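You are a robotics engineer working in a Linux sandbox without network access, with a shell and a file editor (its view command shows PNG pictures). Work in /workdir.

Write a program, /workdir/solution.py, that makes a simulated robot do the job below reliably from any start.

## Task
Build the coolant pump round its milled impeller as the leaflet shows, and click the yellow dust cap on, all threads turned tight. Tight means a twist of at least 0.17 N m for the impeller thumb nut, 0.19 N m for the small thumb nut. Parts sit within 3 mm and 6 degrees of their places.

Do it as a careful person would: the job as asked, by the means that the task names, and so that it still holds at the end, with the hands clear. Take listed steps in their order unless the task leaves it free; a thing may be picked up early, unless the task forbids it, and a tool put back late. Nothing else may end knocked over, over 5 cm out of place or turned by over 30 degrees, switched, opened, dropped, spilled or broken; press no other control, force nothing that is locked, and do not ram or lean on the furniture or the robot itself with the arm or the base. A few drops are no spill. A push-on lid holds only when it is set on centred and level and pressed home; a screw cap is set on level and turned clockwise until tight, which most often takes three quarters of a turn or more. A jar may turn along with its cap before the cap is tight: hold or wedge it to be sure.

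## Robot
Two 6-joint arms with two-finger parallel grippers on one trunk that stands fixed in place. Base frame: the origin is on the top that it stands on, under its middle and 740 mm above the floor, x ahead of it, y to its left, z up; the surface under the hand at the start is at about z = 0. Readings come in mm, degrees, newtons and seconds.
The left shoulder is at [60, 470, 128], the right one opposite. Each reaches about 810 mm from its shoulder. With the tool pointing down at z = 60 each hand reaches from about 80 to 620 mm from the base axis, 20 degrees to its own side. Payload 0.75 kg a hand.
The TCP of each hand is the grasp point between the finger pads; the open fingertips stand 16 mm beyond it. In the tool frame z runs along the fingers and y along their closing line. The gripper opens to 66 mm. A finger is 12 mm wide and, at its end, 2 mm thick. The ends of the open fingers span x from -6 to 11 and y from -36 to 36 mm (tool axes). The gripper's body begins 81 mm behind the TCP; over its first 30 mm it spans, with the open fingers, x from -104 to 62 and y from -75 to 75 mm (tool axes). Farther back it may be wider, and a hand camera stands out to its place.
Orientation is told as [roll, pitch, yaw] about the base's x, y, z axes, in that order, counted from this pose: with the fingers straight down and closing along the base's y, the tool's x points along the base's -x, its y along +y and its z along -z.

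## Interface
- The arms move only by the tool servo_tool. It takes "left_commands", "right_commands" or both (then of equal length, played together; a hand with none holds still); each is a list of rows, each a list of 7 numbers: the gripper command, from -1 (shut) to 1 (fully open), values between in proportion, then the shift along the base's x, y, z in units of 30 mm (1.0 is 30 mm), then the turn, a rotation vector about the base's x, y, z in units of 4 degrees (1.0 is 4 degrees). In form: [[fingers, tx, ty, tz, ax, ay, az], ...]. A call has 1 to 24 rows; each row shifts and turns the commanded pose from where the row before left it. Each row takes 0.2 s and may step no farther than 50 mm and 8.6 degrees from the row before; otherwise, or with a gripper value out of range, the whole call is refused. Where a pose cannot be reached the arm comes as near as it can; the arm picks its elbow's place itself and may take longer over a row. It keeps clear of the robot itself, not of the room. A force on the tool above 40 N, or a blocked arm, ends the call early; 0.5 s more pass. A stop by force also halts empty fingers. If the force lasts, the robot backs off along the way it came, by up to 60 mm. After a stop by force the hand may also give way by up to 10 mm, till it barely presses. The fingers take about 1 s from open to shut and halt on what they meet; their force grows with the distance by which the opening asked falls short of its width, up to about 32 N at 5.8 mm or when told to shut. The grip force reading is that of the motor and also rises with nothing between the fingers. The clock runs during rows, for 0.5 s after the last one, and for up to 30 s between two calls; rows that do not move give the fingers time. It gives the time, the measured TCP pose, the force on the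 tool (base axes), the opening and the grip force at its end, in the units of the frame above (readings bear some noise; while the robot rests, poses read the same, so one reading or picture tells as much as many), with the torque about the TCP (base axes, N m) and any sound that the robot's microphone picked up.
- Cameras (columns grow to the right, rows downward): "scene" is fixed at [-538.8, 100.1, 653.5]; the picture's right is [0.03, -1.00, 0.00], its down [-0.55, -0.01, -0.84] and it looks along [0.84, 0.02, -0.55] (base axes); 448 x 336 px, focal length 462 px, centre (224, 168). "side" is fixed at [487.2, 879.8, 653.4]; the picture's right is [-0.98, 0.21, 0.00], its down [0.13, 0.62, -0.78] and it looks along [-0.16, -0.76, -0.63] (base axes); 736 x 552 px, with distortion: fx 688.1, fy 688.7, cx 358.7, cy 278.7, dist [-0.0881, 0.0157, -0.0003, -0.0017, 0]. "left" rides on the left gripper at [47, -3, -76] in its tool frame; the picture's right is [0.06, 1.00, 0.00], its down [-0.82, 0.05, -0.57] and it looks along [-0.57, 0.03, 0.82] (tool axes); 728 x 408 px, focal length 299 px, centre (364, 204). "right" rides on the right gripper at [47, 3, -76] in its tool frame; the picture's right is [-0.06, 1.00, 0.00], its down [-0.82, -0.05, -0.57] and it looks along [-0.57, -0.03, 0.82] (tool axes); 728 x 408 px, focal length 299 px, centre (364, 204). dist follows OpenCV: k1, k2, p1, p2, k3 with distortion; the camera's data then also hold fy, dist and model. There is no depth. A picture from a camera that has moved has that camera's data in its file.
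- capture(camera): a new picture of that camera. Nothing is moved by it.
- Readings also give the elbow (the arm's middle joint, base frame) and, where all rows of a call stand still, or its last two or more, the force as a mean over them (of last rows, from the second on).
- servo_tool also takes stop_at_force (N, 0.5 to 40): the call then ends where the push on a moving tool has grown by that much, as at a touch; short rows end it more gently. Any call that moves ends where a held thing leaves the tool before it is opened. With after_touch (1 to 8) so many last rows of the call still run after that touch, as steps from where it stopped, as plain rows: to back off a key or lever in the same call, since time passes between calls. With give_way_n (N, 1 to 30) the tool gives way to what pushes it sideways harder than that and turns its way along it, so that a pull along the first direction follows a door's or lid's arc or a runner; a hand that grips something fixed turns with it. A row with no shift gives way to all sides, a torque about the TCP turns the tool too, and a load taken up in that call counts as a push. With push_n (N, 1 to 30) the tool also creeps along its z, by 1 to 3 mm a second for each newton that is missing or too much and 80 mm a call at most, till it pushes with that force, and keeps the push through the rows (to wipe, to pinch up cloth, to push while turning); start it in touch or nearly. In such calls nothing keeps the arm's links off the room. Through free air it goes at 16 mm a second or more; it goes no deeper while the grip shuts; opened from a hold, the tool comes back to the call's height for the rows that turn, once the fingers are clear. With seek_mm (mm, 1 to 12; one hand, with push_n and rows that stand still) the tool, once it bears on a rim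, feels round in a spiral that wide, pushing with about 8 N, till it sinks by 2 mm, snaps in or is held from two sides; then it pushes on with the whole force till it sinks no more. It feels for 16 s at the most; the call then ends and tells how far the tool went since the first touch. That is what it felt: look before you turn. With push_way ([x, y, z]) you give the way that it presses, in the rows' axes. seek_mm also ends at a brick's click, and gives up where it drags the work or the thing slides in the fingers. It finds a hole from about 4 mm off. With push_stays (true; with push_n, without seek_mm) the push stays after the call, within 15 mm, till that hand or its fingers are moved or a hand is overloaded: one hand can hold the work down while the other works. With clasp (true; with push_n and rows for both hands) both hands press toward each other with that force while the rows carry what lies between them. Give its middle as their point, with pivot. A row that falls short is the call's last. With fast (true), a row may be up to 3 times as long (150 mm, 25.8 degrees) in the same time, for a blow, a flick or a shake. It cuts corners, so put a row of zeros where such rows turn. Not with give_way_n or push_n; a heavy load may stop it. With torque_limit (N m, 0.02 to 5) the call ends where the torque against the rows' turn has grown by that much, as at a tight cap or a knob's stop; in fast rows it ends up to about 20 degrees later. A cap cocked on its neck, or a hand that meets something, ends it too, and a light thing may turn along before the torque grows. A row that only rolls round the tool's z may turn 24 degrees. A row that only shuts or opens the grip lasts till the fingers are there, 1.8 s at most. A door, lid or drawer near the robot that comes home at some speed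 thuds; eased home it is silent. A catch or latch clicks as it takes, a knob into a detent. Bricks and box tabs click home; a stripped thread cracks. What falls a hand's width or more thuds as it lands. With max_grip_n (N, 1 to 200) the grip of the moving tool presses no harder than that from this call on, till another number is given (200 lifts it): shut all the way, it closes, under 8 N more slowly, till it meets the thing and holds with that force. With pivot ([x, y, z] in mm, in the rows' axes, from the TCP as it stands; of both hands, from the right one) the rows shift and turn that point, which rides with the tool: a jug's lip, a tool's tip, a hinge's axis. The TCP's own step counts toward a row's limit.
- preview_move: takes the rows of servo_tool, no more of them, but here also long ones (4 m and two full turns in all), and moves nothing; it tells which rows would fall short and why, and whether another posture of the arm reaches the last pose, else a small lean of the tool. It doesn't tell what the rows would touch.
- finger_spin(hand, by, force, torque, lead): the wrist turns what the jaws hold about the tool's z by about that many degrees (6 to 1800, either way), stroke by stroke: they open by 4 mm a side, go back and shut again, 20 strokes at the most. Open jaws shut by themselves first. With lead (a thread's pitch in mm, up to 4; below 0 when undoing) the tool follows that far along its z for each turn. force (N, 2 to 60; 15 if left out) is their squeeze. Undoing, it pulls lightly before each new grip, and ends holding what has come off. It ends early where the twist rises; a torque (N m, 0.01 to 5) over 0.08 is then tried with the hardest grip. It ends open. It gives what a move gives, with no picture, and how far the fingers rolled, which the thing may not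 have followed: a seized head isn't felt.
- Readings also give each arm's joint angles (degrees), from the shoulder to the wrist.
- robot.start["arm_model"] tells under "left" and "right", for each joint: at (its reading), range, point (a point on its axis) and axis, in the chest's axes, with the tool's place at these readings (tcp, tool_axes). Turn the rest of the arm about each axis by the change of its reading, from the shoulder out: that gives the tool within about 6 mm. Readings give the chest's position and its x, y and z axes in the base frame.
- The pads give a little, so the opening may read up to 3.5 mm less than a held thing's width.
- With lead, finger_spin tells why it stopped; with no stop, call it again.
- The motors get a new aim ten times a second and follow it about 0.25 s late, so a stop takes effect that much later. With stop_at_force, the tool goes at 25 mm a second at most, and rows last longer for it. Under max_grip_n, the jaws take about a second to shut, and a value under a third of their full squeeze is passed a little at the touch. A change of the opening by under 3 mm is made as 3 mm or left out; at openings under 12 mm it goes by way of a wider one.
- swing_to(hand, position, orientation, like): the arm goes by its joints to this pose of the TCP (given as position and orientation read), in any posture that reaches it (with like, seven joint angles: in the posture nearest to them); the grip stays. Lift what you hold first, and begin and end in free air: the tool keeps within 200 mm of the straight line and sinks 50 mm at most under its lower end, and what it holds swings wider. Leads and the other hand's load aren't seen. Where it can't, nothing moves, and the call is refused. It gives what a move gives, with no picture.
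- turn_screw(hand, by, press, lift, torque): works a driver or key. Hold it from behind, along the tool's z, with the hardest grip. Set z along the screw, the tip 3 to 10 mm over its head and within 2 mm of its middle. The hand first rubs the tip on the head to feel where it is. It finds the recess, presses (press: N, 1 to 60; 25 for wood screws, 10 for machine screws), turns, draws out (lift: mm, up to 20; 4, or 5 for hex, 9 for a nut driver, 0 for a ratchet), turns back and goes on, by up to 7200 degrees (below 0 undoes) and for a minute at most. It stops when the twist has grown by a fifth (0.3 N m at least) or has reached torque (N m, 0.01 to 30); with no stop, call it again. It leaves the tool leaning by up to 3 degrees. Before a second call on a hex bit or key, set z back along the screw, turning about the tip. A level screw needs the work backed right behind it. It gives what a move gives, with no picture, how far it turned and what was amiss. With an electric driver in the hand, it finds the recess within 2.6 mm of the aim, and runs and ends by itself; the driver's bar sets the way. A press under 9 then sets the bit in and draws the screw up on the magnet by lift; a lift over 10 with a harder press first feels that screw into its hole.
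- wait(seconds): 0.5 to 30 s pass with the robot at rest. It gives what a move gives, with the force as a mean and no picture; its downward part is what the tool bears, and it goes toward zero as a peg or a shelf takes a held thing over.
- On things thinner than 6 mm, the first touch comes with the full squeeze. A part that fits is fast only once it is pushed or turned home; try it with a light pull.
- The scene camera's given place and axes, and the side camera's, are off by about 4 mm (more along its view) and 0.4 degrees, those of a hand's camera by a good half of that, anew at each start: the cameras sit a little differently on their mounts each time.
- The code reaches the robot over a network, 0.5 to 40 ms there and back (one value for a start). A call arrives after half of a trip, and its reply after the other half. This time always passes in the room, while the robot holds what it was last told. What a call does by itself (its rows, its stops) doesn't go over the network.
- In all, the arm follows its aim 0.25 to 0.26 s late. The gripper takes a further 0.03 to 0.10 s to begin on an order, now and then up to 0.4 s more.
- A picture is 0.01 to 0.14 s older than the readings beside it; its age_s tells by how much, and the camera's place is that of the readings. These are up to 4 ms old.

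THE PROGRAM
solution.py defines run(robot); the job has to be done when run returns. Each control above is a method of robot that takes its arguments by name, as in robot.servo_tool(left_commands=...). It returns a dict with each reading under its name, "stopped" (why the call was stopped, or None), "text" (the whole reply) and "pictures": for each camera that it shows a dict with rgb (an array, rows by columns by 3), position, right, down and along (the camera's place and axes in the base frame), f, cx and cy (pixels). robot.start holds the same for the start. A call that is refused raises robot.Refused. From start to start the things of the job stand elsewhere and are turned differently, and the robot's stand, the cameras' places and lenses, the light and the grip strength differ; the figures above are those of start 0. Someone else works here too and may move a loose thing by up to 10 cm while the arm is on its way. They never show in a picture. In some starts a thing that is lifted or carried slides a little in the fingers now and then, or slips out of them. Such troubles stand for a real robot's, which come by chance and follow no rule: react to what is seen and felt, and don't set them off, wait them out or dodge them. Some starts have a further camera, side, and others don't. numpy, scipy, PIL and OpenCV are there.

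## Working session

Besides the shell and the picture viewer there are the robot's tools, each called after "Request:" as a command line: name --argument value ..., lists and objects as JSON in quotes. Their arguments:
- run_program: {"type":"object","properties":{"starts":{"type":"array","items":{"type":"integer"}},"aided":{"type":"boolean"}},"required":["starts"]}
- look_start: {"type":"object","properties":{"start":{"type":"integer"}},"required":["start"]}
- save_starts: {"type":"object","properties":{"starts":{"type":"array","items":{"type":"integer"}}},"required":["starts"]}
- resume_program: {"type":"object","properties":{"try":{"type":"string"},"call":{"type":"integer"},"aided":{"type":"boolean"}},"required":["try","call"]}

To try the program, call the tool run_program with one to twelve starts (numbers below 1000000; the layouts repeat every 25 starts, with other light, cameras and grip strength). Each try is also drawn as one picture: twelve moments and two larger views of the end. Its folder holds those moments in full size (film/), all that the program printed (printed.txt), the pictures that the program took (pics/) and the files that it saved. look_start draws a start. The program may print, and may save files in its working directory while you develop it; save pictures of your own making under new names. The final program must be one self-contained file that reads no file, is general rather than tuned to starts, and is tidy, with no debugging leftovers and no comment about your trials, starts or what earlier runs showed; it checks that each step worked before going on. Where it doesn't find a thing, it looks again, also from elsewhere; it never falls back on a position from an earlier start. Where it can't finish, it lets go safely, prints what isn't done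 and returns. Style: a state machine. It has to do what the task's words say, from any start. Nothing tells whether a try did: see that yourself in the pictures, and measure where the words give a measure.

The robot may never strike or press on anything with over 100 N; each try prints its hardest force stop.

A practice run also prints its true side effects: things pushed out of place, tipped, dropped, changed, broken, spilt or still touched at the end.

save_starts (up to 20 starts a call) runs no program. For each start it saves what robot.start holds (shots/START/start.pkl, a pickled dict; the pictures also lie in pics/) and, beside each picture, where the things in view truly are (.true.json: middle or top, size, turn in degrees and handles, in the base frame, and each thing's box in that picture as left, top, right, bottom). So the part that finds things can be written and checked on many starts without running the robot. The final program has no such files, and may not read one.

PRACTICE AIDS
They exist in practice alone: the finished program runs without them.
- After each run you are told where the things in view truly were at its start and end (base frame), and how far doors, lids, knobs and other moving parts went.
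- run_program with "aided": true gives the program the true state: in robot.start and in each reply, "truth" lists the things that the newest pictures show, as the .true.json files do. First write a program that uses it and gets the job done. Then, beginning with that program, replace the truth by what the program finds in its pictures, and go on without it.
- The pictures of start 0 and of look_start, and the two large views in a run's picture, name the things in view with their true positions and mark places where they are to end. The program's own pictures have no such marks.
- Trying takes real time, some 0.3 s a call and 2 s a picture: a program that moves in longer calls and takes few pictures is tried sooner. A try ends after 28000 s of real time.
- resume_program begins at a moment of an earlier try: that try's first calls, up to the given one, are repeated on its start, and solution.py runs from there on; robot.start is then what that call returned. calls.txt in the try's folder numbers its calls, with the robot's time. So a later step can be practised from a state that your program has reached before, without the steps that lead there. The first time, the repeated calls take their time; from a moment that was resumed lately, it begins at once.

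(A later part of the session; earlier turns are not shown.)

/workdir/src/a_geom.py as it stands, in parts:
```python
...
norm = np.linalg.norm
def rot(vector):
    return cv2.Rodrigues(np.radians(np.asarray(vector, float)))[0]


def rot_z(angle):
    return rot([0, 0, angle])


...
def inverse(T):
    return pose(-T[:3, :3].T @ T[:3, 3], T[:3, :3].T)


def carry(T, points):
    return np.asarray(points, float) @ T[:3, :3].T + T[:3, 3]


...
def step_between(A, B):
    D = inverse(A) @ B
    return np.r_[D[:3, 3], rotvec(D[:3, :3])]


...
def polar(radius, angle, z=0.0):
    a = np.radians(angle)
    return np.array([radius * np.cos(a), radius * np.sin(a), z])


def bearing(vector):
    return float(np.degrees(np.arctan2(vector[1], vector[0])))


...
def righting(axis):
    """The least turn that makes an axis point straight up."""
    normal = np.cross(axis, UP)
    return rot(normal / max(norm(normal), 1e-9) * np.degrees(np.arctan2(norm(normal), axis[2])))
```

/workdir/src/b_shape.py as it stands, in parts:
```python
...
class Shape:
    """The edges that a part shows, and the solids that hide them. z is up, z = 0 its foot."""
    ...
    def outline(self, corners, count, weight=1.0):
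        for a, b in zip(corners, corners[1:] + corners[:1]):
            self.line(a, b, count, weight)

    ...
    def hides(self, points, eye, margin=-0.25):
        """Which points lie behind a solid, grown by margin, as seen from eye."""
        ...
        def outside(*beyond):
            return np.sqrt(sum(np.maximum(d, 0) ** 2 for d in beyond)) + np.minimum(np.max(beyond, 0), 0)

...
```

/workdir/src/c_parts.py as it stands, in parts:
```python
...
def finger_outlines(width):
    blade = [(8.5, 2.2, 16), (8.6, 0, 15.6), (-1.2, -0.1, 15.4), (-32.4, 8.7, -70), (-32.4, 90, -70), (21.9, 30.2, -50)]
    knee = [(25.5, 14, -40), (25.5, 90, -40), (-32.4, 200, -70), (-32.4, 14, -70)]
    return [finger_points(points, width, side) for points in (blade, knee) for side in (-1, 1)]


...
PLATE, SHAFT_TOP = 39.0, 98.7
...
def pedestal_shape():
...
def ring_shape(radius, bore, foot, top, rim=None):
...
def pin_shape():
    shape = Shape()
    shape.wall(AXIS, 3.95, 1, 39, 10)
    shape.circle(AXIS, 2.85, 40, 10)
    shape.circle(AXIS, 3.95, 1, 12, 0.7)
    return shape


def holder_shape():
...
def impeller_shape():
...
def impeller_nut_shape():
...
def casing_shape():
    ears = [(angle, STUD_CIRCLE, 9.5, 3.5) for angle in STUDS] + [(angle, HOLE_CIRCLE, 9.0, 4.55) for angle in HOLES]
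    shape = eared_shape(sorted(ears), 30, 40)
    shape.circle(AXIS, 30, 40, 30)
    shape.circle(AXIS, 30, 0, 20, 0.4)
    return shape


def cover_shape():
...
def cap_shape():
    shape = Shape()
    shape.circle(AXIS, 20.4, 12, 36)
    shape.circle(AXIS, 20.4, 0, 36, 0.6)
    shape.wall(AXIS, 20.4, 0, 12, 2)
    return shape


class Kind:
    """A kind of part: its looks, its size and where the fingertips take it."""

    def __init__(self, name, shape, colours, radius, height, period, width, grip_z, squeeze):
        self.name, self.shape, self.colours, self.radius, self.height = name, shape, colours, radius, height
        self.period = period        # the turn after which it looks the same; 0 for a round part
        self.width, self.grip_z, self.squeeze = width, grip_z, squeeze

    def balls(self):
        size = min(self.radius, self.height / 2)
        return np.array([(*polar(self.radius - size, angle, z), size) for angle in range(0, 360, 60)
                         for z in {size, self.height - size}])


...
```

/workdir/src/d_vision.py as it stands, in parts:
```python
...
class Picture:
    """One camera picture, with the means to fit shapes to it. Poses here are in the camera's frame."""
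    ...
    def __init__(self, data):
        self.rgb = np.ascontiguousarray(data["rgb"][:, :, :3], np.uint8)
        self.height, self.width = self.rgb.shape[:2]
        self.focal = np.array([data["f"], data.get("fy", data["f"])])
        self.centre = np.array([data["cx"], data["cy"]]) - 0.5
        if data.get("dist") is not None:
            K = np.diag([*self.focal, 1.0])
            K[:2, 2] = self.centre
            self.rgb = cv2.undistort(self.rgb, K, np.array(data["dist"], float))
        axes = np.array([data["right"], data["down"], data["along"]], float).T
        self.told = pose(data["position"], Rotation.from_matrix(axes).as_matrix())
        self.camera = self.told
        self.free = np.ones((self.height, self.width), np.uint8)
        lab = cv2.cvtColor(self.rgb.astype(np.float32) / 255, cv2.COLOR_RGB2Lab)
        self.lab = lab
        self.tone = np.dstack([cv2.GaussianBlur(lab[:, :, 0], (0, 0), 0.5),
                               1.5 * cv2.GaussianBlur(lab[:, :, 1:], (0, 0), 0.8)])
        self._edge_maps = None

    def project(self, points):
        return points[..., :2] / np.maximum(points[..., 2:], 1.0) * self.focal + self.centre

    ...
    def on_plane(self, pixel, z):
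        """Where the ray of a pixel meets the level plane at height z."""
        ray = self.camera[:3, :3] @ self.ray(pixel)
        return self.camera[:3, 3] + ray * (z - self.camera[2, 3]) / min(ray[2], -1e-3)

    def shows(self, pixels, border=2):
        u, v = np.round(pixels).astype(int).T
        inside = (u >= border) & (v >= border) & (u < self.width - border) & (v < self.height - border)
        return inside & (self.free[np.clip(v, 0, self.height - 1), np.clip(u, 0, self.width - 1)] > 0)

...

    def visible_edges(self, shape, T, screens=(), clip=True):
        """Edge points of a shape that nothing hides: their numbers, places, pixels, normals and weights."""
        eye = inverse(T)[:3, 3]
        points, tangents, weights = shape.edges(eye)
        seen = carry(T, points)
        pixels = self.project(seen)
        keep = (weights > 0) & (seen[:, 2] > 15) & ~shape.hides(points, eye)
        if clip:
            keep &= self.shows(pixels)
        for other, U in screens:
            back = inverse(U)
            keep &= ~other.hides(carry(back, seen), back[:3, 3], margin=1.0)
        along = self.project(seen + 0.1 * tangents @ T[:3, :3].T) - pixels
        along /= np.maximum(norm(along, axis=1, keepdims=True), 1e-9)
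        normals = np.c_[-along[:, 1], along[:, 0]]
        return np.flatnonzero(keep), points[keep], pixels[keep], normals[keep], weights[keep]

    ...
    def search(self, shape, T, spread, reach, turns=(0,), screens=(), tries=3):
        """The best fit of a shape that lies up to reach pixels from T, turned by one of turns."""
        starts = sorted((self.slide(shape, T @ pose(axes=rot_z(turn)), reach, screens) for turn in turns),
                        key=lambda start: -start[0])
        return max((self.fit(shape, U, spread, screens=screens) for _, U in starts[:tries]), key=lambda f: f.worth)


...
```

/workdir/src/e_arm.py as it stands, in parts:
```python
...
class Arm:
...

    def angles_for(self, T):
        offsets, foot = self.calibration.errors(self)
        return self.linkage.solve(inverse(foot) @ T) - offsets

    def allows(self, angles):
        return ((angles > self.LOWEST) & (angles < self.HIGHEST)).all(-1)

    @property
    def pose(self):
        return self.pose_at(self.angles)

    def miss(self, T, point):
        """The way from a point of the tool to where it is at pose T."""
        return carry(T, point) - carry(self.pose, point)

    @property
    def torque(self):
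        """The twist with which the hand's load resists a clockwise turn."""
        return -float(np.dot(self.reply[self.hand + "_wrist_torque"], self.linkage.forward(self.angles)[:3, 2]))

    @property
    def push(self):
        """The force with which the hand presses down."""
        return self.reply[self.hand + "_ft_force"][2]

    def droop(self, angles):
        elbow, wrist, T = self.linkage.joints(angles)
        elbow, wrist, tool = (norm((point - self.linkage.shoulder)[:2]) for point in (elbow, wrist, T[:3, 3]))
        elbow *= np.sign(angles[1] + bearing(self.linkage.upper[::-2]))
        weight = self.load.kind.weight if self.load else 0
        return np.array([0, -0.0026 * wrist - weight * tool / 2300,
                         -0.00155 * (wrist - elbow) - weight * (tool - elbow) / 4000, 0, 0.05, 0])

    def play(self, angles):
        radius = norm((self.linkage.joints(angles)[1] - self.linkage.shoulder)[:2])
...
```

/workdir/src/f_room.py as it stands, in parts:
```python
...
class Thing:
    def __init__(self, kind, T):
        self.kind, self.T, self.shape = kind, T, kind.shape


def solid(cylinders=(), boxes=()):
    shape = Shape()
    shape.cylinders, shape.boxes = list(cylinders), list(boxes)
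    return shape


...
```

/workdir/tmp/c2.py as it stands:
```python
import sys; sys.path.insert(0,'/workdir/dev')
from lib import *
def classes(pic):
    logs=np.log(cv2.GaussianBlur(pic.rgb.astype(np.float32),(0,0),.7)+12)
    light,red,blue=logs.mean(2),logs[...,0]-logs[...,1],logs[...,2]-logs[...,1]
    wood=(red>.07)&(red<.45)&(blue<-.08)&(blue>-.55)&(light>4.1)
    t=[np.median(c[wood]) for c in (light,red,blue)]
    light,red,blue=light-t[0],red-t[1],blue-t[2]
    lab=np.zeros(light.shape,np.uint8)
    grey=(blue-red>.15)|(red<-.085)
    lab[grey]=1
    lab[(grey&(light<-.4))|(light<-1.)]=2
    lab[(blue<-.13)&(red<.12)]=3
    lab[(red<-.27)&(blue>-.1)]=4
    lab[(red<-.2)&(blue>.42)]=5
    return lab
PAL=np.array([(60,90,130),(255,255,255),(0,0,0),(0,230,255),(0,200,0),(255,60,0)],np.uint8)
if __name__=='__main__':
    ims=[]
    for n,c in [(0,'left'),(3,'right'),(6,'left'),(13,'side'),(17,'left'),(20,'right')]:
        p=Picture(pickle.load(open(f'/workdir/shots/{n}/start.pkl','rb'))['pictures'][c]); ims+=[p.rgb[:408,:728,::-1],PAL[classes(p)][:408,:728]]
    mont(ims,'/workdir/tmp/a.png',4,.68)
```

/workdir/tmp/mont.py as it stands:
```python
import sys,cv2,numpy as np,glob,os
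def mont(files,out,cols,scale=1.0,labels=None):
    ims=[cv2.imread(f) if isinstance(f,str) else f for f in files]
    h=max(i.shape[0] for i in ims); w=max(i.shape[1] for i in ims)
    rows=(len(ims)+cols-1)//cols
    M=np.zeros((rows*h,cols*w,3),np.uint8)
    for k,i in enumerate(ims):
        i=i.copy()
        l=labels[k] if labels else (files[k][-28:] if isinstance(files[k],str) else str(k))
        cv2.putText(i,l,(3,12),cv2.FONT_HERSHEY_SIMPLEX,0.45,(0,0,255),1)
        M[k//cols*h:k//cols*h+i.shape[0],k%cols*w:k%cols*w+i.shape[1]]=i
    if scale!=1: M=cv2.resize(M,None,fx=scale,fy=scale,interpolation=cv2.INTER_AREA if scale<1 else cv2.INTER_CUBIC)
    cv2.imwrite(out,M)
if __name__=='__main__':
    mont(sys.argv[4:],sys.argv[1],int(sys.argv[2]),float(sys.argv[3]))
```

View /workdir/tmp/a.png

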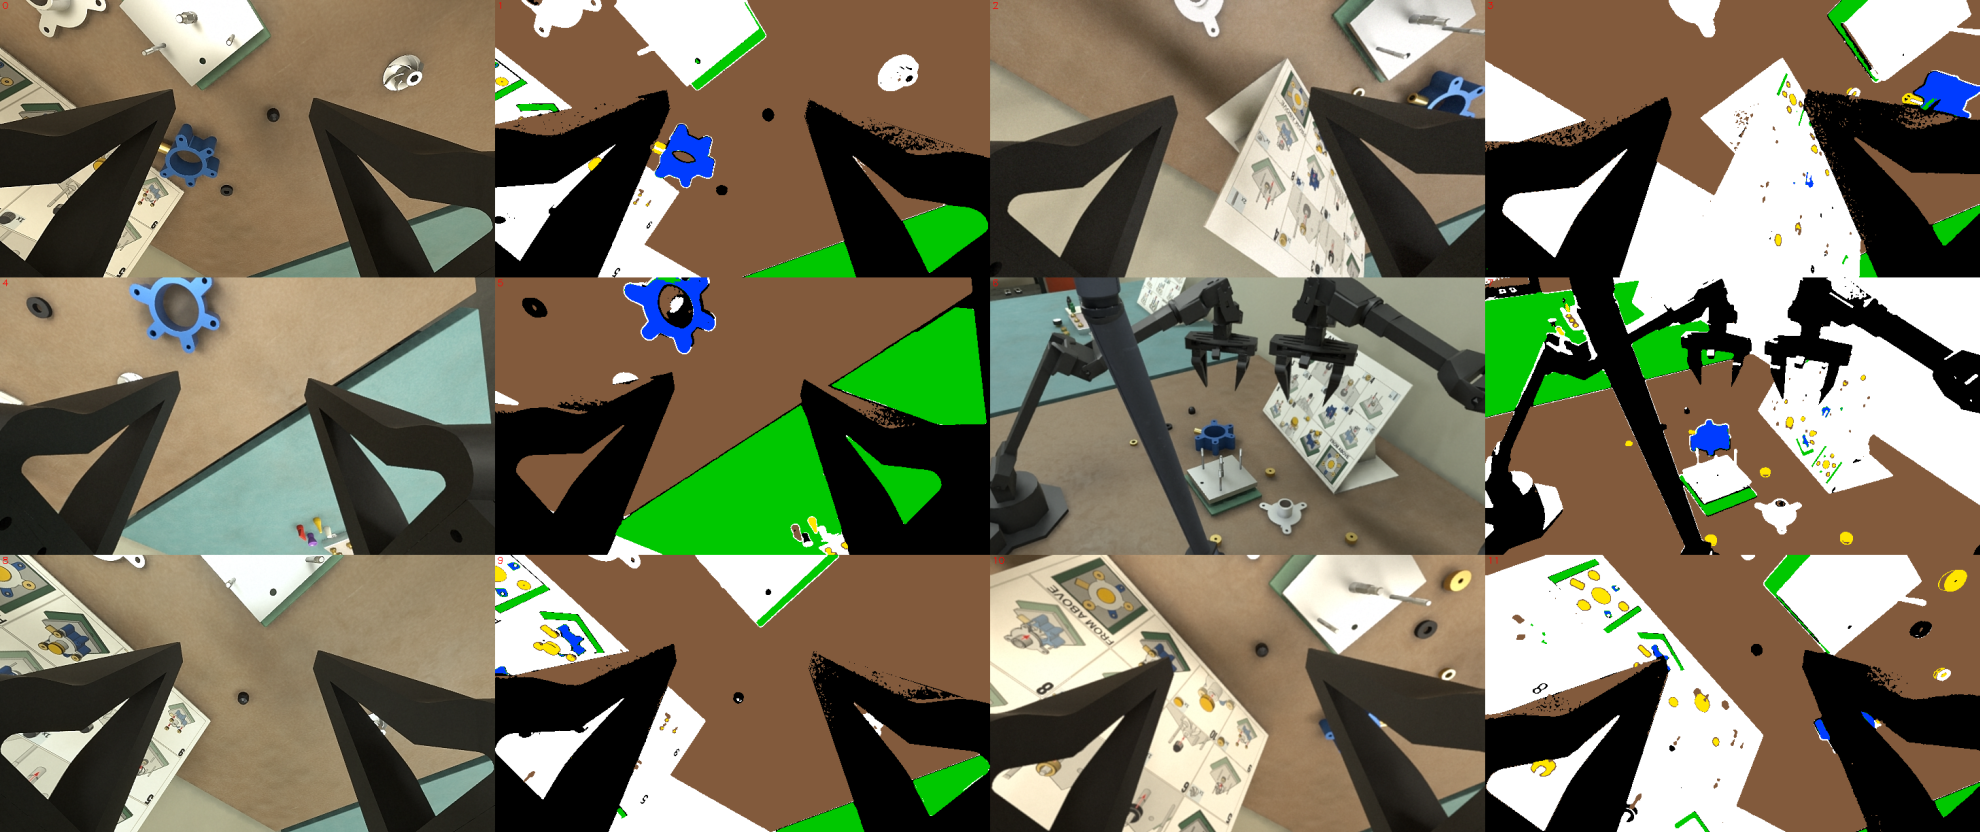

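```bash
cd /workdir; python3 - <<'E'
s=open('src/c_parts.py').read()
s=s[:s.index('class Kind:')]
s+='''def leaflet_shape():
    """The leaflet's board; it stands on its lower edge and faces -y."""
    shape = Shape()
    shape.outline([(210, 0, 0), (-210, 0, 0), (-210, 0, 306), (210, 0, 306)], 16)
    return shape


TABLE, WHITE, BLACK, YELLOW, GREEN, BLUE = range(6)


class Kind:
    """A kind of part: its looks, its size and where the fingertips take it."""

    def __init__(self, name, shape, colours, radius, height, period=0, width=0, grip_z=0, squeeze=200, weight=0.2):
        self.name, self.shape, self.colours, self.radius, self.height = name, shape, colours, radius, height
        self.period = period        # the turn after which it looks the same; 0 for a round part
        self.width, self.grip_z, self.squeeze, self.weight = width, grip_z, squeeze, weight

    def balls(self):
        size = min(self.radius, self.height / 2)
        return np.array([(*polar(self.radius - size, angle, z), size) for angle in range(0, 360, 60)
                         for z in {size, self.height - size}])


SEAL = Kind("shaft seal", ring_shape(13.9, 6.1, 0, 9), [BLACK], 14, 9, width=28, grip_z=2.5, squeeze=12)
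SPACER = Kind("bronze spacer", ring_shape(10.2, 6.0, 0, 9), [YELLOW, WHITE], 10.5, 9, width=21, grip_z=2.5)
PIN = Kind("dowel pin", pin_shape(), [WHITE], 4, 40, width=8, grip_z=26)
IMPELLER = Kind("impeller", impeller_shape(), [WHITE], 28, 31, 60, width=21, grip_z=23, weight=0.5)
IMPELLER_NUT = Kind("impeller thumb nut", impeller_nut_shape(), [BLACK], 11, 21, width=22, grip_z=3.5)
CASING = Kind("casing", casing_shape(), [BLUE], 64, 40, 360, width=8, grip_z=29, weight=3.5)
COVER = Kind("inlet cover", cover_shape(), [WHITE], 62.5, 38, 120, width=35, grip_z=22, weight=2.5)
NUT = Kind("small thumb nut", ring_shape(12.2, 3.15, 5.2, 16, 11.9), [YELLOW, WHITE], 12.5, 16, width=25, grip_z=7.5)
CAP = Kind("dust cap", cap_shape(), [YELLOW], 20.5, 13, width=41, grip_z=4, squeeze=12)
HOLDER = Kind("dowel holder", holder_shape(), [WHITE], 48, 20, 180)
PEDESTAL = Kind("pedestal", pedestal_shape(), [GREEN, WHITE], 100, PLATE, 360)
LOOSE = (SEAL, SPACER, IMPELLER, IMPELLER_NUT, CASING, COVER, NUT, CAP, HOLDER)


'''
open('src/c_parts.py','w').write(s)
s=open('src/d_vision.py').read()
s=s.replace("        self.lab = lab\n","")
s=s.replace("        self._edge_maps = None\n","        self._edge_maps = self._colours = None\n")
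s=s.replace('''    def visible_edges(self''','''    @property
    def colours(self):
        """Each pixel's colour by name, told from how it differs from the wooden table's."""
        if self._colours is None:
            logs = np.log(cv2.GaussianBlur(self.rgb.astype(np.float32), (0, 0), 0.7) + 12)
            tones = logs.mean(2), logs[..., 0] - logs[..., 1], logs[..., 2] - logs[..., 1]
            wood = (tones[0] > 4.1) & (abs(tones[1] - 0.26) < 0.19) & (abs(tones[2] + 0.32) < 0.24) & (self.free > 0)
            light, red, blue = (tone - np.median(tone[wood] if wood.any() else tone) for tone in tones)
            grey = (blue - red > 0.15) | (red < -0.085)
            self._colours = np.select(
                [(red < -0.2) & (blue > 0.42), (red < -0.27) & (blue > -0.1), (blue < -0.13) & (red < 0.12),
                 grey & (light < -0.4) | (light < -1.0), grey], [BLUE, GREEN, YELLOW, BLACK, WHITE], TABLE).astype(np.uint8)
        return self._colours

    def colours_at(self, pixels):
        """The colours at those pixels that the picture shows."""
        u, v = np.round(pixels[self.shows(pixels, 0)]).astype(int).T
        return self.colours[v, u]

    def visible_edges(self''')
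open('src/d_vision.py','w').write(s)
E
cat > src/g_sight.py <<'E'
# --------------------------------------------------------------------- sight

LEAFLET, LEAFLET_LEAN = leaflet_shape(), pose(axes=rot([-30, 0, 0]))
ON_TABLE = (20, 20, 1.5, 0.4, 0.4)


def find_leaflet(pictures):
    """Where the leaflet's board stands: there, its outline has paper inside and none outside."""
    x, y, turn = np.meshgrid(np.arange(250, 800, 12), np.arange(-450, 450, 12), np.arange(-170, -9, 4), indexing="ij")
    places = np.c_[x.ravel(), y.ravel(), turn.ravel()].astype(np.float32)
    for fine in (False, True):
        score = sum(leaflet_score(picture, places, 8 if fine else 16) for picture in pictures)
        best = places[score.argmax()]
        places = best + np.array(list(itertools.product(range(-15, 16, 3), range(-15, 16, 3), range(-4, 5))), np.float32)
    return pose([*best[:2], 0], rot_z(best[2])), score.max()


def leaflet_score(picture, places, margin):
    paper = (picture.colours == WHITE) * np.clip(picture.tone[..., 0] / np.percentile(picture.tone[..., 0], 95), 0, 1) ** 2
    known = ((picture.colours != BLACK) & (picture.free > 0)).astype(np.float32)
    image = cv2.copyMakeBorder(np.dstack([paper * known, known]).astype(np.float32), 1, 1, 1, 1, cv2.BORDER_CONSTANT)
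    points = LEAFLET.points[::1 if margin < 10 else 2]
    inward = np.cross(LEAFLET.tangents, [0, -1, 0])[::1 if margin < 10 else 2] * margin
    back, score = inverse(picture.camera).astype(np.float32), np.zeros(len(places), np.float32)
    c, s = np.cos(np.radians(places[:, 2])), np.sin(np.radians(places[:, 2]))

    def read(point):
        x, y, z = carry(LEAFLET_LEAN, point).astype(np.float32)
        seen = np.c_[places[:, 0] + c * x - s * y, places[:, 1] + s * x + c * y, 0 * c + z] @ back[:3, :3].T + back[:3, 3]
        u, v = np.clip(picture.project(seen) + 1.5, 0, [picture.width + 1, picture.height + 1]).astype(int).T
        return image[v, u].T

    for point, step in zip(points, inward):
        (inside, inside_known), (outside, outside_known) = read(point + step), read(point - step)
        score += (inside - outside) * inside_known * outside_known + 0.3 * (inside - 0.5 * inside_known)
    return score / len(points)


def patches(picture):
    """Middles, sizes and colours of the patches that stand out from the table."""
    for colours in ([WHITE, BLACK, YELLOW, GREEN, BLUE], [WHITE], [BLACK], [YELLOW], [BLUE], [GREEN]):
        mask = np.isin(picture.colours, colours).astype(np.uint8) & picture.free
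        mask = cv2.morphologyEx(cv2.morphologyEx(mask, cv2.MORPH_CLOSE, np.ones((3, 3))), cv2.MORPH_OPEN, np.ones((3, 3)))
        count, labels, stats, middles = cv2.connectedComponentsWithStats(mask)
        for i in range(1, count):
            left, top, width, height, area = stats[i]
            if area >= 25:
                window = np.s_[top:top + height, left:left + width]
                yield middles[i], area, np.bincount(picture.colours[window][labels[window] == i], minlength=6) / area


def silhouette(picture, kind, T):
    """The colours within a part's outline and just round it, and the share of the part that is in view."""
    eye = carry(inverse(T), picture.camera[:3, 3])
    shadow = -eye[:2] * kind.height / max(eye[2] - kind.height, 20)
    side = np.linspace(-1, 1, 28) * (1.35 * kind.radius + 0.6 * norm(shadow) + 3)
    ground = np.array([(x + shadow[0] / 2, y + shadow[1] / 2, -0.01) for x in side for y in side])
    inside = kind.shape.hides(ground, eye, margin=0)
    fringe = ~kind.shape.hides(ground, eye, margin=2) & kind.shape.hides(ground, eye, margin=4 + kind.radius / 6)
    pixels = picture.project(carry(inverse(picture.camera) @ T, ground))
    within = picture.colours_at(pixels[inside])
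    return within, picture.colours_at(pixels[fringe]), len(within) / max(inside.sum(), 1)


def likeness(picture, kind, fit):
    """How much a fitted part looks the part, from 0 to 1."""
    within, around, shown = silhouette(picture, kind, picture.camera @ fit.T)
    if shown < 0.55 or len(around) < 4:
        return 0.0
    return fit.share * np.isin(within, kind.colours).mean() ** 0.5 * (1 - np.isin(around, kind.colours).mean()) * shown ** 0.3


def turns_of(kind, step=6):
    return np.arange(0, kind.period or 1, step)


def sight(picture, kind, place, reach):
    """The best fit of a kind of part that stands within reach mm of a place."""
    T = inverse(picture.camera) @ pose([place[0], place[1], 0])
    scale = picture.focal[0] / max(T[2, 3], 60)
    fit = picture.search(kind.shape, T, (*ON_TABLE, 10 if kind.period else 0.1), 2 + reach * scale, turns_of(kind),
                         tries=6 if kind.period == 360 else 2)
    T = picture.camera @ fit.T
    thing = Thing(kind, pose(T[:3, 3], righting(T[:3, 2]) @ T[:3, :3]))
    thing.likeness, thing.scale = likeness(picture, kind, fit), scale
    return thing


def sightings(picture, kinds, screens):
    """The parts of these kinds that a picture shows, the likeliest first."""
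    eye, found, tried = picture.camera[:3, 3], [], []
    for middle, area, shares in patches(picture):
        for kind in kinds:
            place = picture.on_plane(middle, kind.height / 2)
            scale = picture.focal[0] / max(carry(inverse(picture.camera), place)[2], 60)
            size = area / scale ** 2 / kind.radius ** 2
            if kind is PEDESTAL:
                fits = shares[GREEN] > 0.04 and 0.01 < size < 4
            else:
                fits = shares[kind.colours].sum() > 0.4 and 0.4 < size < 7.5 - min(kind.radius, 45) / 9
            if (not fits or scale < 0.35 or eye[2] < 0.5 * norm(place[:2] - eye[:2]) or norm(place[:2]) > 800
                    or any(other is kind and norm(place - spot) < 0.3 * kind.radius for other, spot in tried)
                    or any(shape.hides(carry(inverse(U), [place]), carry(inverse(U), eye), 3)[0] for shape, U in screens)):
                continue
            tried.append((kind, place))
            found.append(sight(picture, kind, place, kind.radius * (1.0 if kind is PEDESTAL else 0.5)))
    chosen = []
    for thing in sorted(found, key=lambda thing: -thing.likeness):
        if thing.likeness > 0.15 and not any(thing.overlaps(other) for other in chosen):
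            chosen.append(thing)
    return chosen


E
python3 - <<'E'
s=open('/workdir/src/f_room.py').read()
s=s.replace('''        self.kind, self.T, self.shape = kind, T, kind.shape
''','''        self.kind, self.T, self.shape = kind, T, kind.shape
        self.likeness, self.scale = 1.0, 1.0        # of the picture that it is known from; scale in pixels a mm

    def overlaps(self, other):
        reach = 0.65 * max(self.kind.radius, other.kind.radius) + 0.35 * min(self.kind.radius, other.kind.radius)
        return norm(self.T[:2, 3] - other.T[:2, 3]) < reach
''')
open('/workdir/src/f_room.py','w').write(s)
E
cat > tmp/l1.py <<'E'
import sys; sys.path.insert(0,'/workdir/dev')
from lib import *
TR=pickle.load(open('/workdir/tmp/truth.pkl','rb'))
for n in range(25):
    s=pickle.load(open(f'/workdir/shots/{n}/start.pkl','rb')); t=[t for t in TR[n] if t['name']=='leaflet'][0]
    true=pose([*t['centre'][:2],0],rot_z(t['yaw']))@pose([0,-96,0]); out=[]
    for cams in (['scene'],['side']):
        t0=time.time(); T,sc=find_leaflet([Picture(s['pictures'][c]) for c in cams]); out+=[step_between(true,T)[[0,1,5]].round(0),round(float(sc),2)]
    print(n,*out,round(time.time()-t0,1))
E
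python3 tmp/l1.py
```

```text
0 [ 10. -10.   1.] 0.64 [-1.  1. -1.] 0.74 0.5
1 [  5. -10.   0.] 0.55 [-1. -4. -1.] 0.91 0.5
2 [10. -7.  0.] 0.49 [-5. -1.  0.] 0.73 0.5
3 [-5. -0.  2.] 0.58 [-5. -0. -1.] 0.83 0.5
4 [ 2. 10. -1.] 0.85 [-3. -3. -1.] 0.91 0.5
5 [-14.  -9.  -1.] 0.89 [ 12. -10.  -1.] 0.71 0.5
6 [ 8. -4.  0.] 0.83 [0. 1. 0.] 0.84 0.5
7 [ 5. -3.  1.] 0.42 [ 2. -1.  0.] 0.71 0.5
8 [-10.   2.   0.] 0.62 [-6.  2.  0.] 0.62 0.5
9 [-12.  -6.   2.] 0.6 [ 2. -4.  0.] 1.0 0.5
10 [3. 1. 1.] 0.53 [-6.  5. -1.] 0.75 0.5
11 [-0. -8.  0.] 0.7 [ 6. -6.  1.] 0.64 0.5
12 [-8. -3.  0.] 0.7 [10. 21. -1.] 0.57 0.5
13 [-7.  5. -2.] 0.71 [-9.  3.  0.] 0.65 0.5
14 [-5. -5.  1.] 0.54 [ 6.  5. -1.] 0.66 0.5
15 [ -4. -19.  -1.] 0.78 [-6. -4.  0.] 0.95 0.5
16 [ 0.  9. -1.] 0.76 [ 3. -3.  1.] 0.5 0.5
17 [  2. -13.   1.] 0.7 [ 5.  5. -3.] 0.66 0.5
18 [-20.  13.   0.] 0.63 [ 2. -2.  0.] 0.82 0.5
19 [ 2. -8.  0.] 0.64 [-7.  9. -1.] 0.66 0.4
20 [4. 3. 0.] 0.53 [ 1.  5. -1.] 0.66 0.5
21 [-3. -6.  0.] 0.77 [ 1. -2. -1.] 0.65 0.5
22 [-7.  5.  0.] 0.72 [-0. -1. -2.] 0.71 0.5
23 [-13.  -5.  -1.] 0.45 [-4. -2.  1.] 0.9 0.5
24 [-18.  -4.   0.] 0.46 [ -9. -14.  -1.] 0.6 0.5
```

```bash
cd /workdir; python3 - <<'E'
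s=open('src/g_sight.py').read()
s=s.replace("ON_TABLE = (20, 20, 1.5, 0.4, 0.4)\n","")
s=s.replace("""    fit = picture.search(kind.shape, T, (*ON_TABLE, 10 if kind.period else 0.1), 2 + reach * scale, turns_of(kind),
                         tries=6 if kind.period == 360 else 2)
""","""    spread = (20, 20, *picture.doubt, 10 if kind.period else 0.1)
    fit = picture.search(kind.shape, T, spread, 2 + reach * scale, turns_of(kind), tries=6 if kind.period == 360 else 2)
""")
open('src/g_sight.py','w').write(s)
s=open('src/d_vision.py').read()
s=s.replace("""        self.camera = self.told
""","""        self.camera = self.told
        self.doubt = (5, 0.5, 0.5)      # how far the table's height and its two tilts may differ as seen from there
""")
open('src/d_vision.py','w').write(s)
E
cat >> dev/lib.py <<'E'
KINDS={'shaft seal':SEAL,'bronze spacer':SPACER,'milled impeller':IMPELLER,'dowel pin':PIN,'pump casing':CASING,'inlet cover':COVER,'impeller thumb nut':IMPELLER_NUT,'dust cap':CAP,'small thumb nut':NUT,'pump pedestal':PEDESTAL,'dowel holder':HOLDER}
def judge(thing,truth,tol=30):
    c=[(norm(np.array(t['centre'][:2])-thing.T[:2,3]),t['name']) for t in truth if t['name'] in KINDS and t['name']!='dowel pin']
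    d,n=min(c); return ('ok' if KINDS[n] is thing.kind else n) if d<tol else 'none',d
E
cat > tmp/d1.py <<'E'
import sys; sys.path.insert(0,'/workdir/dev')
from lib import *
from collections import defaultdict
TR=pickle.load(open('/workdir/tmp/truth.pkl','rb')); R=defaultdict(list); cam=sys.argv[1]; tt=[]
for n in range(25):
    s=pickle.load(open(f'/workdir/shots/{n}/start.pkl','rb')); t=[t for t in TR[n] if t['name']=='leaflet'][0]
    L=pose([*t['centre'][:2],0],rot_z(t['yaw']))@pose([0,-96,0])
    scr=[(solid(boxes=[(0,0,0,215,6,0,310)]),L@LEAFLET_LEAN),(solid(boxes=[(0,100,0,215,100,0,3)]),L)]
    p=Picture(s['pictures'][cam]); t0=time.time(); ped=sightings(p,[PEDESTAL],scr)
    tp=[t for t in TR[n] if t['name']=='pump pedestal']
    print(n,[(round(x.likeness,2),x.T[:2,3].round(),round(bearing(x.T[:3,0]))) for x in ped],[(t['centre'][:2],t['yaw']) for t in tp],round(time.time()-t0,1))
    if ped: scr.append((PEDESTAL.shape,ped[0].T))
    t0=time.time()
    for x in sightings(p,LOOSE,scr): R[x.kind.name,judge(x,TR[n])[0]].append(round(x.likeness,2))
    tt.append(time.time()-t0)
for k in sorted(R): print(k,len(R[k]),sorted(R[k])[:3],np.median(R[k]),sorted(R[k])[-3:])
print(np.mean(tt),max(tt))
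E
python3 tmp/d1.py scene | sed 's/np.float64//g; s/array//g'
```

```text
0 [((0.65), ([274., 119.]), -135)] [([276.0, 120.0], -135.0)] 0.5
1 [] [([276.0, 120.0], -135.0)] 0.0
2 [((0.81), ([269.,  45.]), -135)] [([276.0, 49.0], -135.0)] 0.5
3 [] [([276.0, 50.0], -135.0)] 0.0
4 [] [([276.0, 49.0], -135.0)] 0.0
5 [] [] 0.0
6 [] [([240.0, 14.0], -135.0)] 0.0
7 [((0.81), ([275.,  51.]), -135)] [([276.0, 49.0], -135.0)] 0.2
8 [((0.72), ([282., 119.]), -135)] [([276.0, 120.0], -135.0)] 0.9
9 [] [([276.0, 120.0], -135.0)] 0.0
10 [] [([276.0, 49.0], -135.0)] 0.0
11 [((0.8), ([272., 126.]), -135), ((0.16), ([442., 161.]), 113)] [([276.0, 120.0], -135.0)] 0.4
12 [((0.69), ([277.,  56.]), -135)] [([276.0, 50.0], -135.0)] 0.2
13 [((0.64), ([282.,  51.]), -135)] [([276.0, 49.0], -135.0)] 0.4
14 [] [([205.0, -21.0], -135.0)] 0.0
15 [] [([310.0, 80.0], -90.0)] 0.0
16 [] [([310.0, 80.0], -90.0)] 0.0
17 [((0.47), ([267., 127.]), -135)] [([276.0, 120.0], -135.0)] 0.2
18 [((0.48), ([291., 123.]), -135)] [([276.0, 120.0], -135.0)] 0.5
19 [((0.64), ([274.,  55.]), -135)] [([276.0, 49.0], -135.0)] 0.4
20 [((0.71), ([276., 115.]), -135)] [([276.0, 120.0], -135.0)] 0.7
21 [] [] 0.0
22 [((0.21), ([270.,  60.]), -36)] [([276.0, 50.0], -135.0)] 0.2
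23 [((0.68), ([309.,  89.]), -90)] [([310.0, 80.0], -90.0)] 0.6
24 [((0.73), ([307.,  87.]), -90)] [([310.0, 80.0], -90.0)] 0.7
('bronze spacer', 'none') 11 [(0.18), (0.19), (0.2)] 0.25 [(0.32), (0.37), (0.44)]
('bronze spacer', 'ok') 9 [(0.58), (0.6), (0.7)] 0.75 [(0.79), (0.8), (0.81)]
('bronze spacer', 'pump casing') 1 [(0.17)] 0.17 [(0.17)]
('bronze spacer', 'small thumb nut') 1 [(0.37)] 0.37 [(0.37)]
('casing', 'ok') 10 [(0.18), (0.75), (0.78)] 0.86 [(0.88), (0.89), (0.91)]
('dowel holder', 'none') 29 [(0.15), (0.16), (0.16)] 0.19 [(0.3), (0.31), (0.83)]
('dowel holder', 'ok') 11 [(0.77), (0.78), (0.81)] 0.82 [(0.84), (0.85), (0.86)]
('dust cap', 'ok') 12 [(0.42), (0.46), (0.46)] 0.6950000000000001 [(0.79), (0.79), (0.83)]
('impeller', 'none') 9 [(0.15), (0.16), (0.17)] 0.18 [(0.23), (0.23), (0.26)]
('impeller', 'ok') 11 [(0.79), (0.81), (0.84)] 0.89 [(0.92), (0.92), (0.93)]
('impeller thumb nut', 'none') 4 [(0.16), (0.21), (0.22)] 0.215 [(0.21), (0.22), (0.23)]
('impeller thumb nut', 'ok') 13 [(0.49), (0.5), (0.54)] 0.6 [(0.68), (0.72), (0.73)]
('impeller thumb nut', 'shaft seal') 6 [(0.45), (0.49), (0.56)] 0.565 [(0.57), (0.57), (0.59)]
('inlet cover', 'milled impeller') 1 [(0.2)] 0.2 [(0.2)]
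('inlet cover', 'none') 6 [(0.15), (0.16), (0.17)] 0.175 [(0.18), (0.2), (0.24)]
('inlet cover', 'ok') 12 [(0.72), (0.75), (0.75)] 0.78 [(0.79), (0.79), (0.81)]
('shaft seal', 'none') 1 [(0.19)] 0.19 [(0.19)]
('shaft seal', 'ok') 4 [(0.5), (0.58), (0.64)] 0.61 [(0.58), (0.64), (0.76)]
('shaft seal', 'pump casing') 1 [(0.17)] 0.17 [(0.17)]
('small thumb nut', 'bronze spacer') 2 [(0.54), (0.71)] 0.625 [(0.54), (0.71)]
('small thumb nut', 'none') 11 [(0.15), (0.19), (0.2)] 0.24 [(0.36), (0.39), (0.46)]
('small thumb nut', 'ok') 42 [(0.75), (0.79), (0.79)] 0.855 [(0.89), (0.89), (0.89)]
0.46735602378845215 0.8933918476104736
```

```bash
cd /workdir; python3 - <<'E'
s=open('src/g_sight.py').read()
s=s.replace("[WHITE], [BLACK], [YELLOW], [BLUE], [GREEN]):","[WHITE, GREEN], [WHITE], [BLACK], [YELLOW], [BLUE]):")
s=s.replace("shares[GREEN] > 0.04 and 0.01 < size < 4","shares[GREEN] > 0.01 and shares[WHITE] > 0.2 and 0.1 < size < 4")
s=s.replace("scale < 0.35 or","scale * kind.radius < 3.5 or")
s=s.replace("thing.likeness > 0.15","thing.likeness > 0.3")
open('src/g_sight.py','w').write(s)
E
python3 tmp/d1.py scene | sed 's/np.float64//g; s/array//g' | head -25 | cut -c1-110
cat > tmp/d2.py <<'E'
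import sys; sys.path.insert(0,'/workdir/dev')
from lib import *
from collections import defaultdict
TR=pickle.load(open('/workdir/tmp/truth.pkl','rb')); R=defaultdict(list); tt=[]; M=defaultdict(list); E=[]
for k,(run,pics,reply,camera,mount,truth) in enumerate(pickle.load(open('/workdir/tmp/allviews.pkl','rb'))):
    n=int(run.split('start')[1]); t=[t for t in TR[n] if t['name']=='leaflet'][0]
    L=pose([*t['centre'][:2],0],rot_z(t['yaw']))@pose([0,-96,0]); tp=[t for t in TR[n] if t['name']=='pump pedestal'][0]
    scr=[(solid(boxes=[(0,0,0,215,6,0,310)]),L@LEAFLET_LEAN),(solid(boxes=[(0,100,0,215,100,0,3)]),L),(PEDESTAL.shape,pose([*tp['centre'][:2],0],rot_z(tp['yaw'])))]
    h=list(pics)[0]; p=Picture(pics[h]); p.camera=camera; p.doubt=(1.5,.4,.4)
    cov=np.zeros_like(p.free)
    for o in finger_outlines(reply[h+'_width']): cv2.fillPoly(cov,[np.round(p.project(carry(inverse(mount),o))).astype(np.int32)],1)
    p.free=1-cv2.dilate(cov,np.ones((7,7),np.uint8))
    t0=time.time(); got=sightings(p,LOOSE,scr); tt.append(time.time()-t0)
    for x in got:
        j,d=judge(x,TR[n]); R[x.kind.name,j].append(round(x.likeness,2))
        if j=='ok' and x.kind is not COVER: E.append(d)
        elif j!='ok': print(k,run,x.kind.name,j,round(x.likeness,2),round(x.scale,2),x.T[:2,3])
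    for t in TR[n]:
        if t['name'] in KINDS and KINDS[t['name']] in LOOSE:
            K=KINDS[t['name']]; T=pose([*t['centre'][:2],0]); c=carry(inverse(camera),t['centre'])
            if c[2]>50 and c[2]<600 and silhouette(p,K,T)[2]>.95 and not any(s.hides(carry(inverse(U),[t['centre']]),carry(inverse(U),camera[:3,3]),10)[0] for s,U in scr):
                ok=any(norm(x.T[:2,3]-T[:2,3])<30 for x in got); M[K.name].append(ok)
                if not ok: print('  missed',k,K.name,c.round(),p.project(c).round())
for k in sorted(R): print(k,len(R[k]),sorted(R[k])[:3],np.median(R[k]),sorted(R[k])[-3:])
print({k:(sum(v),len(v)) for k,v in M.items()}); print(np.mean(tt),max(tt),np.percentile(E,[50,90,100]))
E
python3 tmp/d2.py | sed 's/np.float64//g; s/array//g'
```

```text
0 [((0.65), ([274., 119.]), -135)] [([276.0, 120.0], -135.0)] 0.3
1 [((0.68), ([270., 123.]), -135)] [([276.0, 120.0], -135.0)] 0.2
2 [((0.81), ([269.,  45.]), -135)] [([276.0, 49.0], -135.0)] 0.2
3 [((0.68), ([275.,  53.]), -135)] [([276.0, 50.0], -135.0)] 0.2
4 [((0.74), ([278.,  38.]), -134)] [([276.0, 49.0], -135.0)] 0.2
5 [((0.75), ([281.,  58.]), -135)] [] 0.4
6 [((0.8), ([240.,  14.]), -135)] [([240.0, 14.0], -135.0)] 0.2
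7 [((0.81), ([275.,  51.]), -135)] [([276.0, 49.0], -135.0)] 0.2
8 [((0.72), ([282., 119.]), -135)] [([276.0, 120.0], -135.0)] 0.2
9 [((0.7), ([280., 137.]), -135)] [([276.0, 120.0], -135.0)] 0.2
10 [((0.45), ([276.,  49.]), -136)] [([276.0, 49.0], -135.0)] 0.2
11 [((0.8), ([272., 126.]), -135)] [([276.0, 120.0], -135.0)] 0.5
12 [((0.69), ([277.,  56.]), -135)] [([276.0, 50.0], -135.0)] 0.2
13 [((0.63), ([282.,  51.]), -135)] [([276.0, 49.0], -135.0)] 0.2
14 [((0.76), ([205., -18.]), -135)] [([205.0, -21.0], -135.0)] 0.2
15 [((0.43), ([292.,  81.]), -91)] [([310.0, 80.0], -90.0)] 0.2
16 [] [([310.0, 80.0], -90.0)] 0.2
17 [((0.48), ([267., 127.]), -135)] [([276.0, 120.0], -135.0)] 0.2
18 [((0.48), ([291., 123.]), -135)] [([276.0, 120.0], -135.0)] 0.3
19 [((0.63), ([274.,  54.]), -135)] [([276.0, 49.0], -135.0)] 0.2
20 [((0.71), ([276., 115.]), -135)] [([276.0, 120.0], -135.0)] 0.3
21 [((0.75), ([238.,  20.]), -135)] [] 0.3
22 [((0.32), ([281.,  50.]), -135)] [([276.0, 50.0], -135.0)] 0.4
23 [((0.68), ([309.,  89.]), -90)] [([310.0, 80.0], -90.0)] 0.2
24 [((0.73), ([307.,  88.]), -90)] [([310.0, 80.0], -90.0)] 0.3
0 004_start0 small thumb nut none 0.37 0.9 [509.34  64.43]
0 004_start0 bronze spacer milled impeller 0.35 1.19 [318.83 434.65]
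0 004_start0 small thumb nut milled impeller 0.31 1.2 [314.17 417.72]
5 004_start0 impeller thumb nut none 0.38 0.77 [-44.   -80.23]
7 004_start0 small thumb nut none 0.39 0.94 [513.77  64.98]
8 004_start0 small thumb nut none 0.34 0.75 [305.81 473.09]
  missed 9 impeller [ 81.  30. 439.] [418. 224.]
10 004_start0 bronze spacer milled impeller 0.35 1.22 [311.2  424.06]
  missed 10 shaft seal [  2.  51. 472.] [364. 236.]
12 004_start0 shaft seal none 0.43 0.78 [ 273.04 -119.95]
  missed 12 dust cap [-105.  -27.  429.] [290. 185.]
  missed 12 dowel holder [ 15.  -1. 446.] [374. 203.]
  missed 18 shaft seal [ 20. -36. 161.] [400. 137.]
  missed 19 shaft seal [ 33.  96. 331.] [393. 290.]
  missed 20 shaft seal [ 37. 158. 262.] [405. 383.]
  missed 21 shaft seal [157. -68. 313.] [514. 138.]
  missed 21 casing [ 30. -62. 333.] [390. 148.]
  missed 21 impeller thumb nut [ 17. -63. 153.] [397.  81.]
  missed 22 shaft seal [-75. 161. 492.] [318. 302.]
  missed 22 impeller thumb nut [-112.   52.  313.] [257. 253.]
  missed 24 shaft seal [139. -68. 527.] [442. 165.]
  missed 24 bronze spacer [-334.  -97.  404.] [116. 132.]
  missed 24 casing [ 11. -61. 543.] [369. 170.]
  missed 24 impeller thumb nut [  3. -70. 363.] [366. 146.]
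  missed 24 dust cap [-471. -103.  465.] [ 61. 137.]
  missed 24 small thumb nut [-376.  -96.  334.] [ 27. 117.]
  missed 24 small thumb nut [-252.  -88.  286.] [100. 111.]
  missed 25 shaft seal [195. 248. 474.] [486. 360.]
  missed 27 shaft seal [395. -14. 402.] [657. 193.]
  missed 27 bronze spacer [-74. -57. 267.] [281. 140.]
  missed 27 inlet cover [-17. -34. 436.] [352. 180.]
  missed 27 impeller thumb nut [264. -24. 235.] [699. 173.]
  missed 27 small thumb nut [-114.  -60.  196.] [190. 113.]
  missed 27 small thumb nut [ 12. -50. 151.] [386. 104.]
  missed 28 inlet cover [-38. 104. 276.] [322. 316.]
  missed 30 bronze spacer [  6. -39. 150.] [376. 127.]
  missed 30 inlet cover [ 63. -12. 318.] [423. 192.]
  missed 33 shaft seal [-142.  114.  504.] [279. 271.]
  missed 33 bronze spacer [179. -40. 169.] [680. 133.]
  missed 33 casing [-99.  78. 388.] [287. 264.]
  missed 33 inlet cover [  2. -32. 145.] [367. 137.]
  missed 36 casing [-142.  106.  524.] [283. 264.]
  missed 39 bronze spacer [ 12.  12. 275.] [376. 216.]
  missed 39 small thumb nut [ 84.  61. 389.] [428. 250.]
40 006_start0 small thumb nut none 0.4 0.73 [508.5   64.38]
41 006_start0 dust cap none 0.35 0.8 [511.7   59.09]
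41 006_start0 bronze spacer small thumb nut 0.33 1.44 [149.03 182.93]
45 006_start0 bronze spacer none 0.42 0.77 [309.06 479.14]
46 006_start0 small thumb nut none 0.43 0.72 [507.06  63.87]
47 006_start0 small thumb nut none 0.41 0.74 [505.21  60.79]
49 006_start0 impeller none 0.35 1.24 [19.98 16.67]
51 006_start0 small thumb nut none 0.38 1.0 [504.99  53.36]
53 006_start0 small thumb nut none 0.45 0.77 [510.09  59.75]
58 006_start0 small thumb nut none 0.35 0.92 [506.98  60.75]
60 006_start0 bronze spacer small thumb nut 0.46 0.77 [ 45.5  232.58]
  missed 62 impeller [-60. 174. 524.] [329. 302.]
66 006_start0 bronze spacer none 0.56 0.72 [319.07 473.06]
66 006_start0 small thumb nut milled impeller 0.36 0.73 [315.72 461.26]
  missed 68 shaft seal [-69.  78. 540.] [325. 247.]
72 006_start4 bronze spacer none 0.52 0.72 [622.01 146.18]
72 006_start4 small thumb nut milled impeller 0.34 0.73 [610.26 144.01]
73 006_start4 bronze spacer milled impeller 0.52 0.86 [614.6  145.61]
76 006_start4 small thumb nut none 0.33 0.69 [504.75 203.23]
  missed 82 small thumb nut [-308.  -71.  351.] [101. 143.]
83 006_start4 bronze spacer small thumb nut 0.33 0.61 [ 274.67 -284.06]
89 006_start4 small thumb nut milled impeller 0.31 0.81 [573.64 152.39]
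92 006_start4 small thumb nut none 0.38 0.68 [501.11 197.16]
92 006_start4 bronze spacer none 0.35 0.7 [516.02 204.1 ]
94 006_start4 small thumb nut bronze spacer 0.32 0.72 [289.69 242.03]
95 006_start4 small thumb nut none 0.36 0.68 [502.19 188.21]
95 006_start4 bronze spacer none 0.31 0.68 [516.07 194.25]
96 006_start4 bronze spacer none 0.48 0.78 [618.88 143.92]
98 006_start4 bronze spacer none 0.4 0.81 [623.2  140.88]
98 006_start4 small thumb nut none 0.32 1.03 [504.82 189.33]
99 006_start4 small thumb nut none 0.34 0.67 [500.92 203.13]
101 006_start4 bronze spacer milled impeller 0.44 0.89 [615.27 146.69]
101 006_start4 bronze spacer none 0.37 1.23 [223.79 -78.69]
102 006_start4 bronze spacer none 0.36 0.8 [509.98 203.68]
106 006_start14 bronze spacer none 0.42 0.85 [ 146.49 -233.03]
106 006_start14 bronze spacer small thumb nut 0.35 0.74 [ -98.87 -158.39]
  missed 106 small thumb nut [106. 299. 487.] [429. 387.]
  missed 107 small thumb nut [209. 206. 489.] [491. 329.]
  missed 113 small thumb nut [-421.  -91.  404.] [ 52. 137.]
115 006_start14 bronze spacer none 0.32 0.76 [514.23 104.41]
117 006_start14 shaft seal none 0.44 0.69 [ 177.03 -314.74]
122 006_start14 shaft seal none 0.44 0.69 [ 180.61 -316.63]
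  missed 122 small thumb nut [-132.  266.  501.] [285. 362.]
125 006_start14 small thumb nut bronze spacer 0.34 0.65 [115.3 164. ]
  missed 126 bronze spacer [-190. -202.  335.] [194.  23.]
  missed 126 small thumb nut [ 68. -15. 558.] [400. 195.]
129 006_start14 bronze spacer none 0.54 0.74 [338.27 226.09]
129 006_start14 small thumb nut bronze spacer 0.34 0.78 [113.3  167.48]
129 006_start14 bronze spacer small thumb nut 0.32 0.69 [233.66 254.3 ]
130 006_start14 small thumb nut bronze spacer 0.31 0.79 [113.8  171.16]
131 006_start14 impeller thumb nut shaft seal 0.39 1.09 [87.74 20.09]
131 006_start14 bronze spacer small thumb nut 0.33 0.71 [238.22 257.27]
132 006_start14 bronze spacer small thumb nut 0.31 0.56 [-113.21 -365.59]
  missed 135 small thumb nut [-114.  317.  516.] [297. 387.]
('bronze spacer', 'milled impeller') 4 [(0.35), (0.35), (0.44)] 0.395 [(0.35), (0.44), (0.52)]
('bronze spacer', 'none') 12 [(0.31), (0.32), (0.35)] 0.41000000000000003 [(0.52), (0.54), (0.56)]
('bronze spacer', 'ok') 58 [(0.4), (0.48), (0.51)] 0.74 [(0.86), (0.87), (0.88)]
('bronze spacer', 'small thumb nut') 7 [(0.31), (0.32), (0.33)] 0.33 [(0.33), (0.35), (0.46)]
('casing', 'ok') 36 [(0.59), (0.67), (0.69)] 0.86 [(0.92), (0.92), (0.94)]
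('dowel holder', 'ok') 31 [(0.47), (0.58), (0.65)] 0.76 [(0.83), (0.92), (0.93)]
('dust cap', 'none') 1 [(0.35)] 0.35 [(0.35)]
('dust cap', 'ok') 32 [(0.69), (0.79), (0.82)] 0.88 [(0.94), (0.94), (0.97)]
('impeller', 'none') 1 [(0.35)] 0.35 [(0.35)]
('impeller', 'ok') 31 [(0.66), (0.68), (0.69)] 0.81 [(0.89), (0.89), (0.92)]
('impeller thumb nut', 'none') 1 [(0.38)] 0.38 [(0.38)]
('impeller thumb nut', 'ok') 47 [(0.49), (0.55), (0.56)] 0.69 [(0.78), (0.78), (0.78)]
('impeller thumb nut', 'shaft seal') 1 [(0.39)] 0.39 [(0.39)]
('inlet cover', 'ok') 55 [(0.35), (0.5), (0.67)] 0.78 [(0.82), (0.84), (0.84)]
('shaft seal', 'none') 3 [(0.43), (0.44), (0.44)] 0.44 [(0.43), (0.44), (0.44)]
('shaft seal', 'ok') 40 [(0.5), (0.63), (0.63)] 0.755 [(0.82), (0.83), (0.89)]
('small thumb nut', 'bronze spacer') 4 [(0.31), (0.32), (0.34)] 0.33 [(0.32), (0.34), (0.34)]
('small thumb nut', 'milled impeller') 4 [(0.31), (0.31), (0.34)] 0.325 [(0.31), (0.34), (0.36)]
('small thumb nut', 'none') 14 [(0.32), (0.33), (0.34)] 0.375 [(0.41), (0.43), (0.45)]
('small thumb nut', 'ok') 97 [(0.48), (0.59), (0.6)] 0.77 [(0.86), (0.88), (0.9)]
{'shaft seal': (33, 44), 'casing': (19, 23), 'bronze spacer': (49, 55), 'impeller thumb nut': (42, 46), 'dust cap': (23, 25), 'small thumb nut': (81, 93), 'dowel holder': (21, 22), 'impeller': (26, 28), 'inlet cover': (31, 35)}
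0.36918962703031655 0.7496418952941895 [2.61 4.81 8.85]
```

```bash
cd /workdir; cat > tmp/d3.py <<'E'
import sys; sys.path.insert(0,'/workdir/dev')
from c2 import *
V=pickle.load(open('/workdir/tmp/allviews.pkl','rb')); ims=[]
for k in map(int,sys.argv[1:]):
    run,pics,reply,camera,mount,truth=V[k]; p=Picture(list(pics.values())[0]); ims+=[p.rgb[:,:,::-1],PAL[p.colours]]; print(k,camera[:3,3])
mont(ims,'/workdir/tmp/a.png',4,.6)
E
python3 tmp/d3.py 18 21 27 66 106 129
```

```text
18 [511.17 321.11  38.65]
21 [312.61 379.71  67.01]
27 [ 58.95 298.2   63.43]
66 [186.54  10.76 263.34]
106 [236.66  56.92 224.32]
129 [ 241.36 -143.59  211.29]
```

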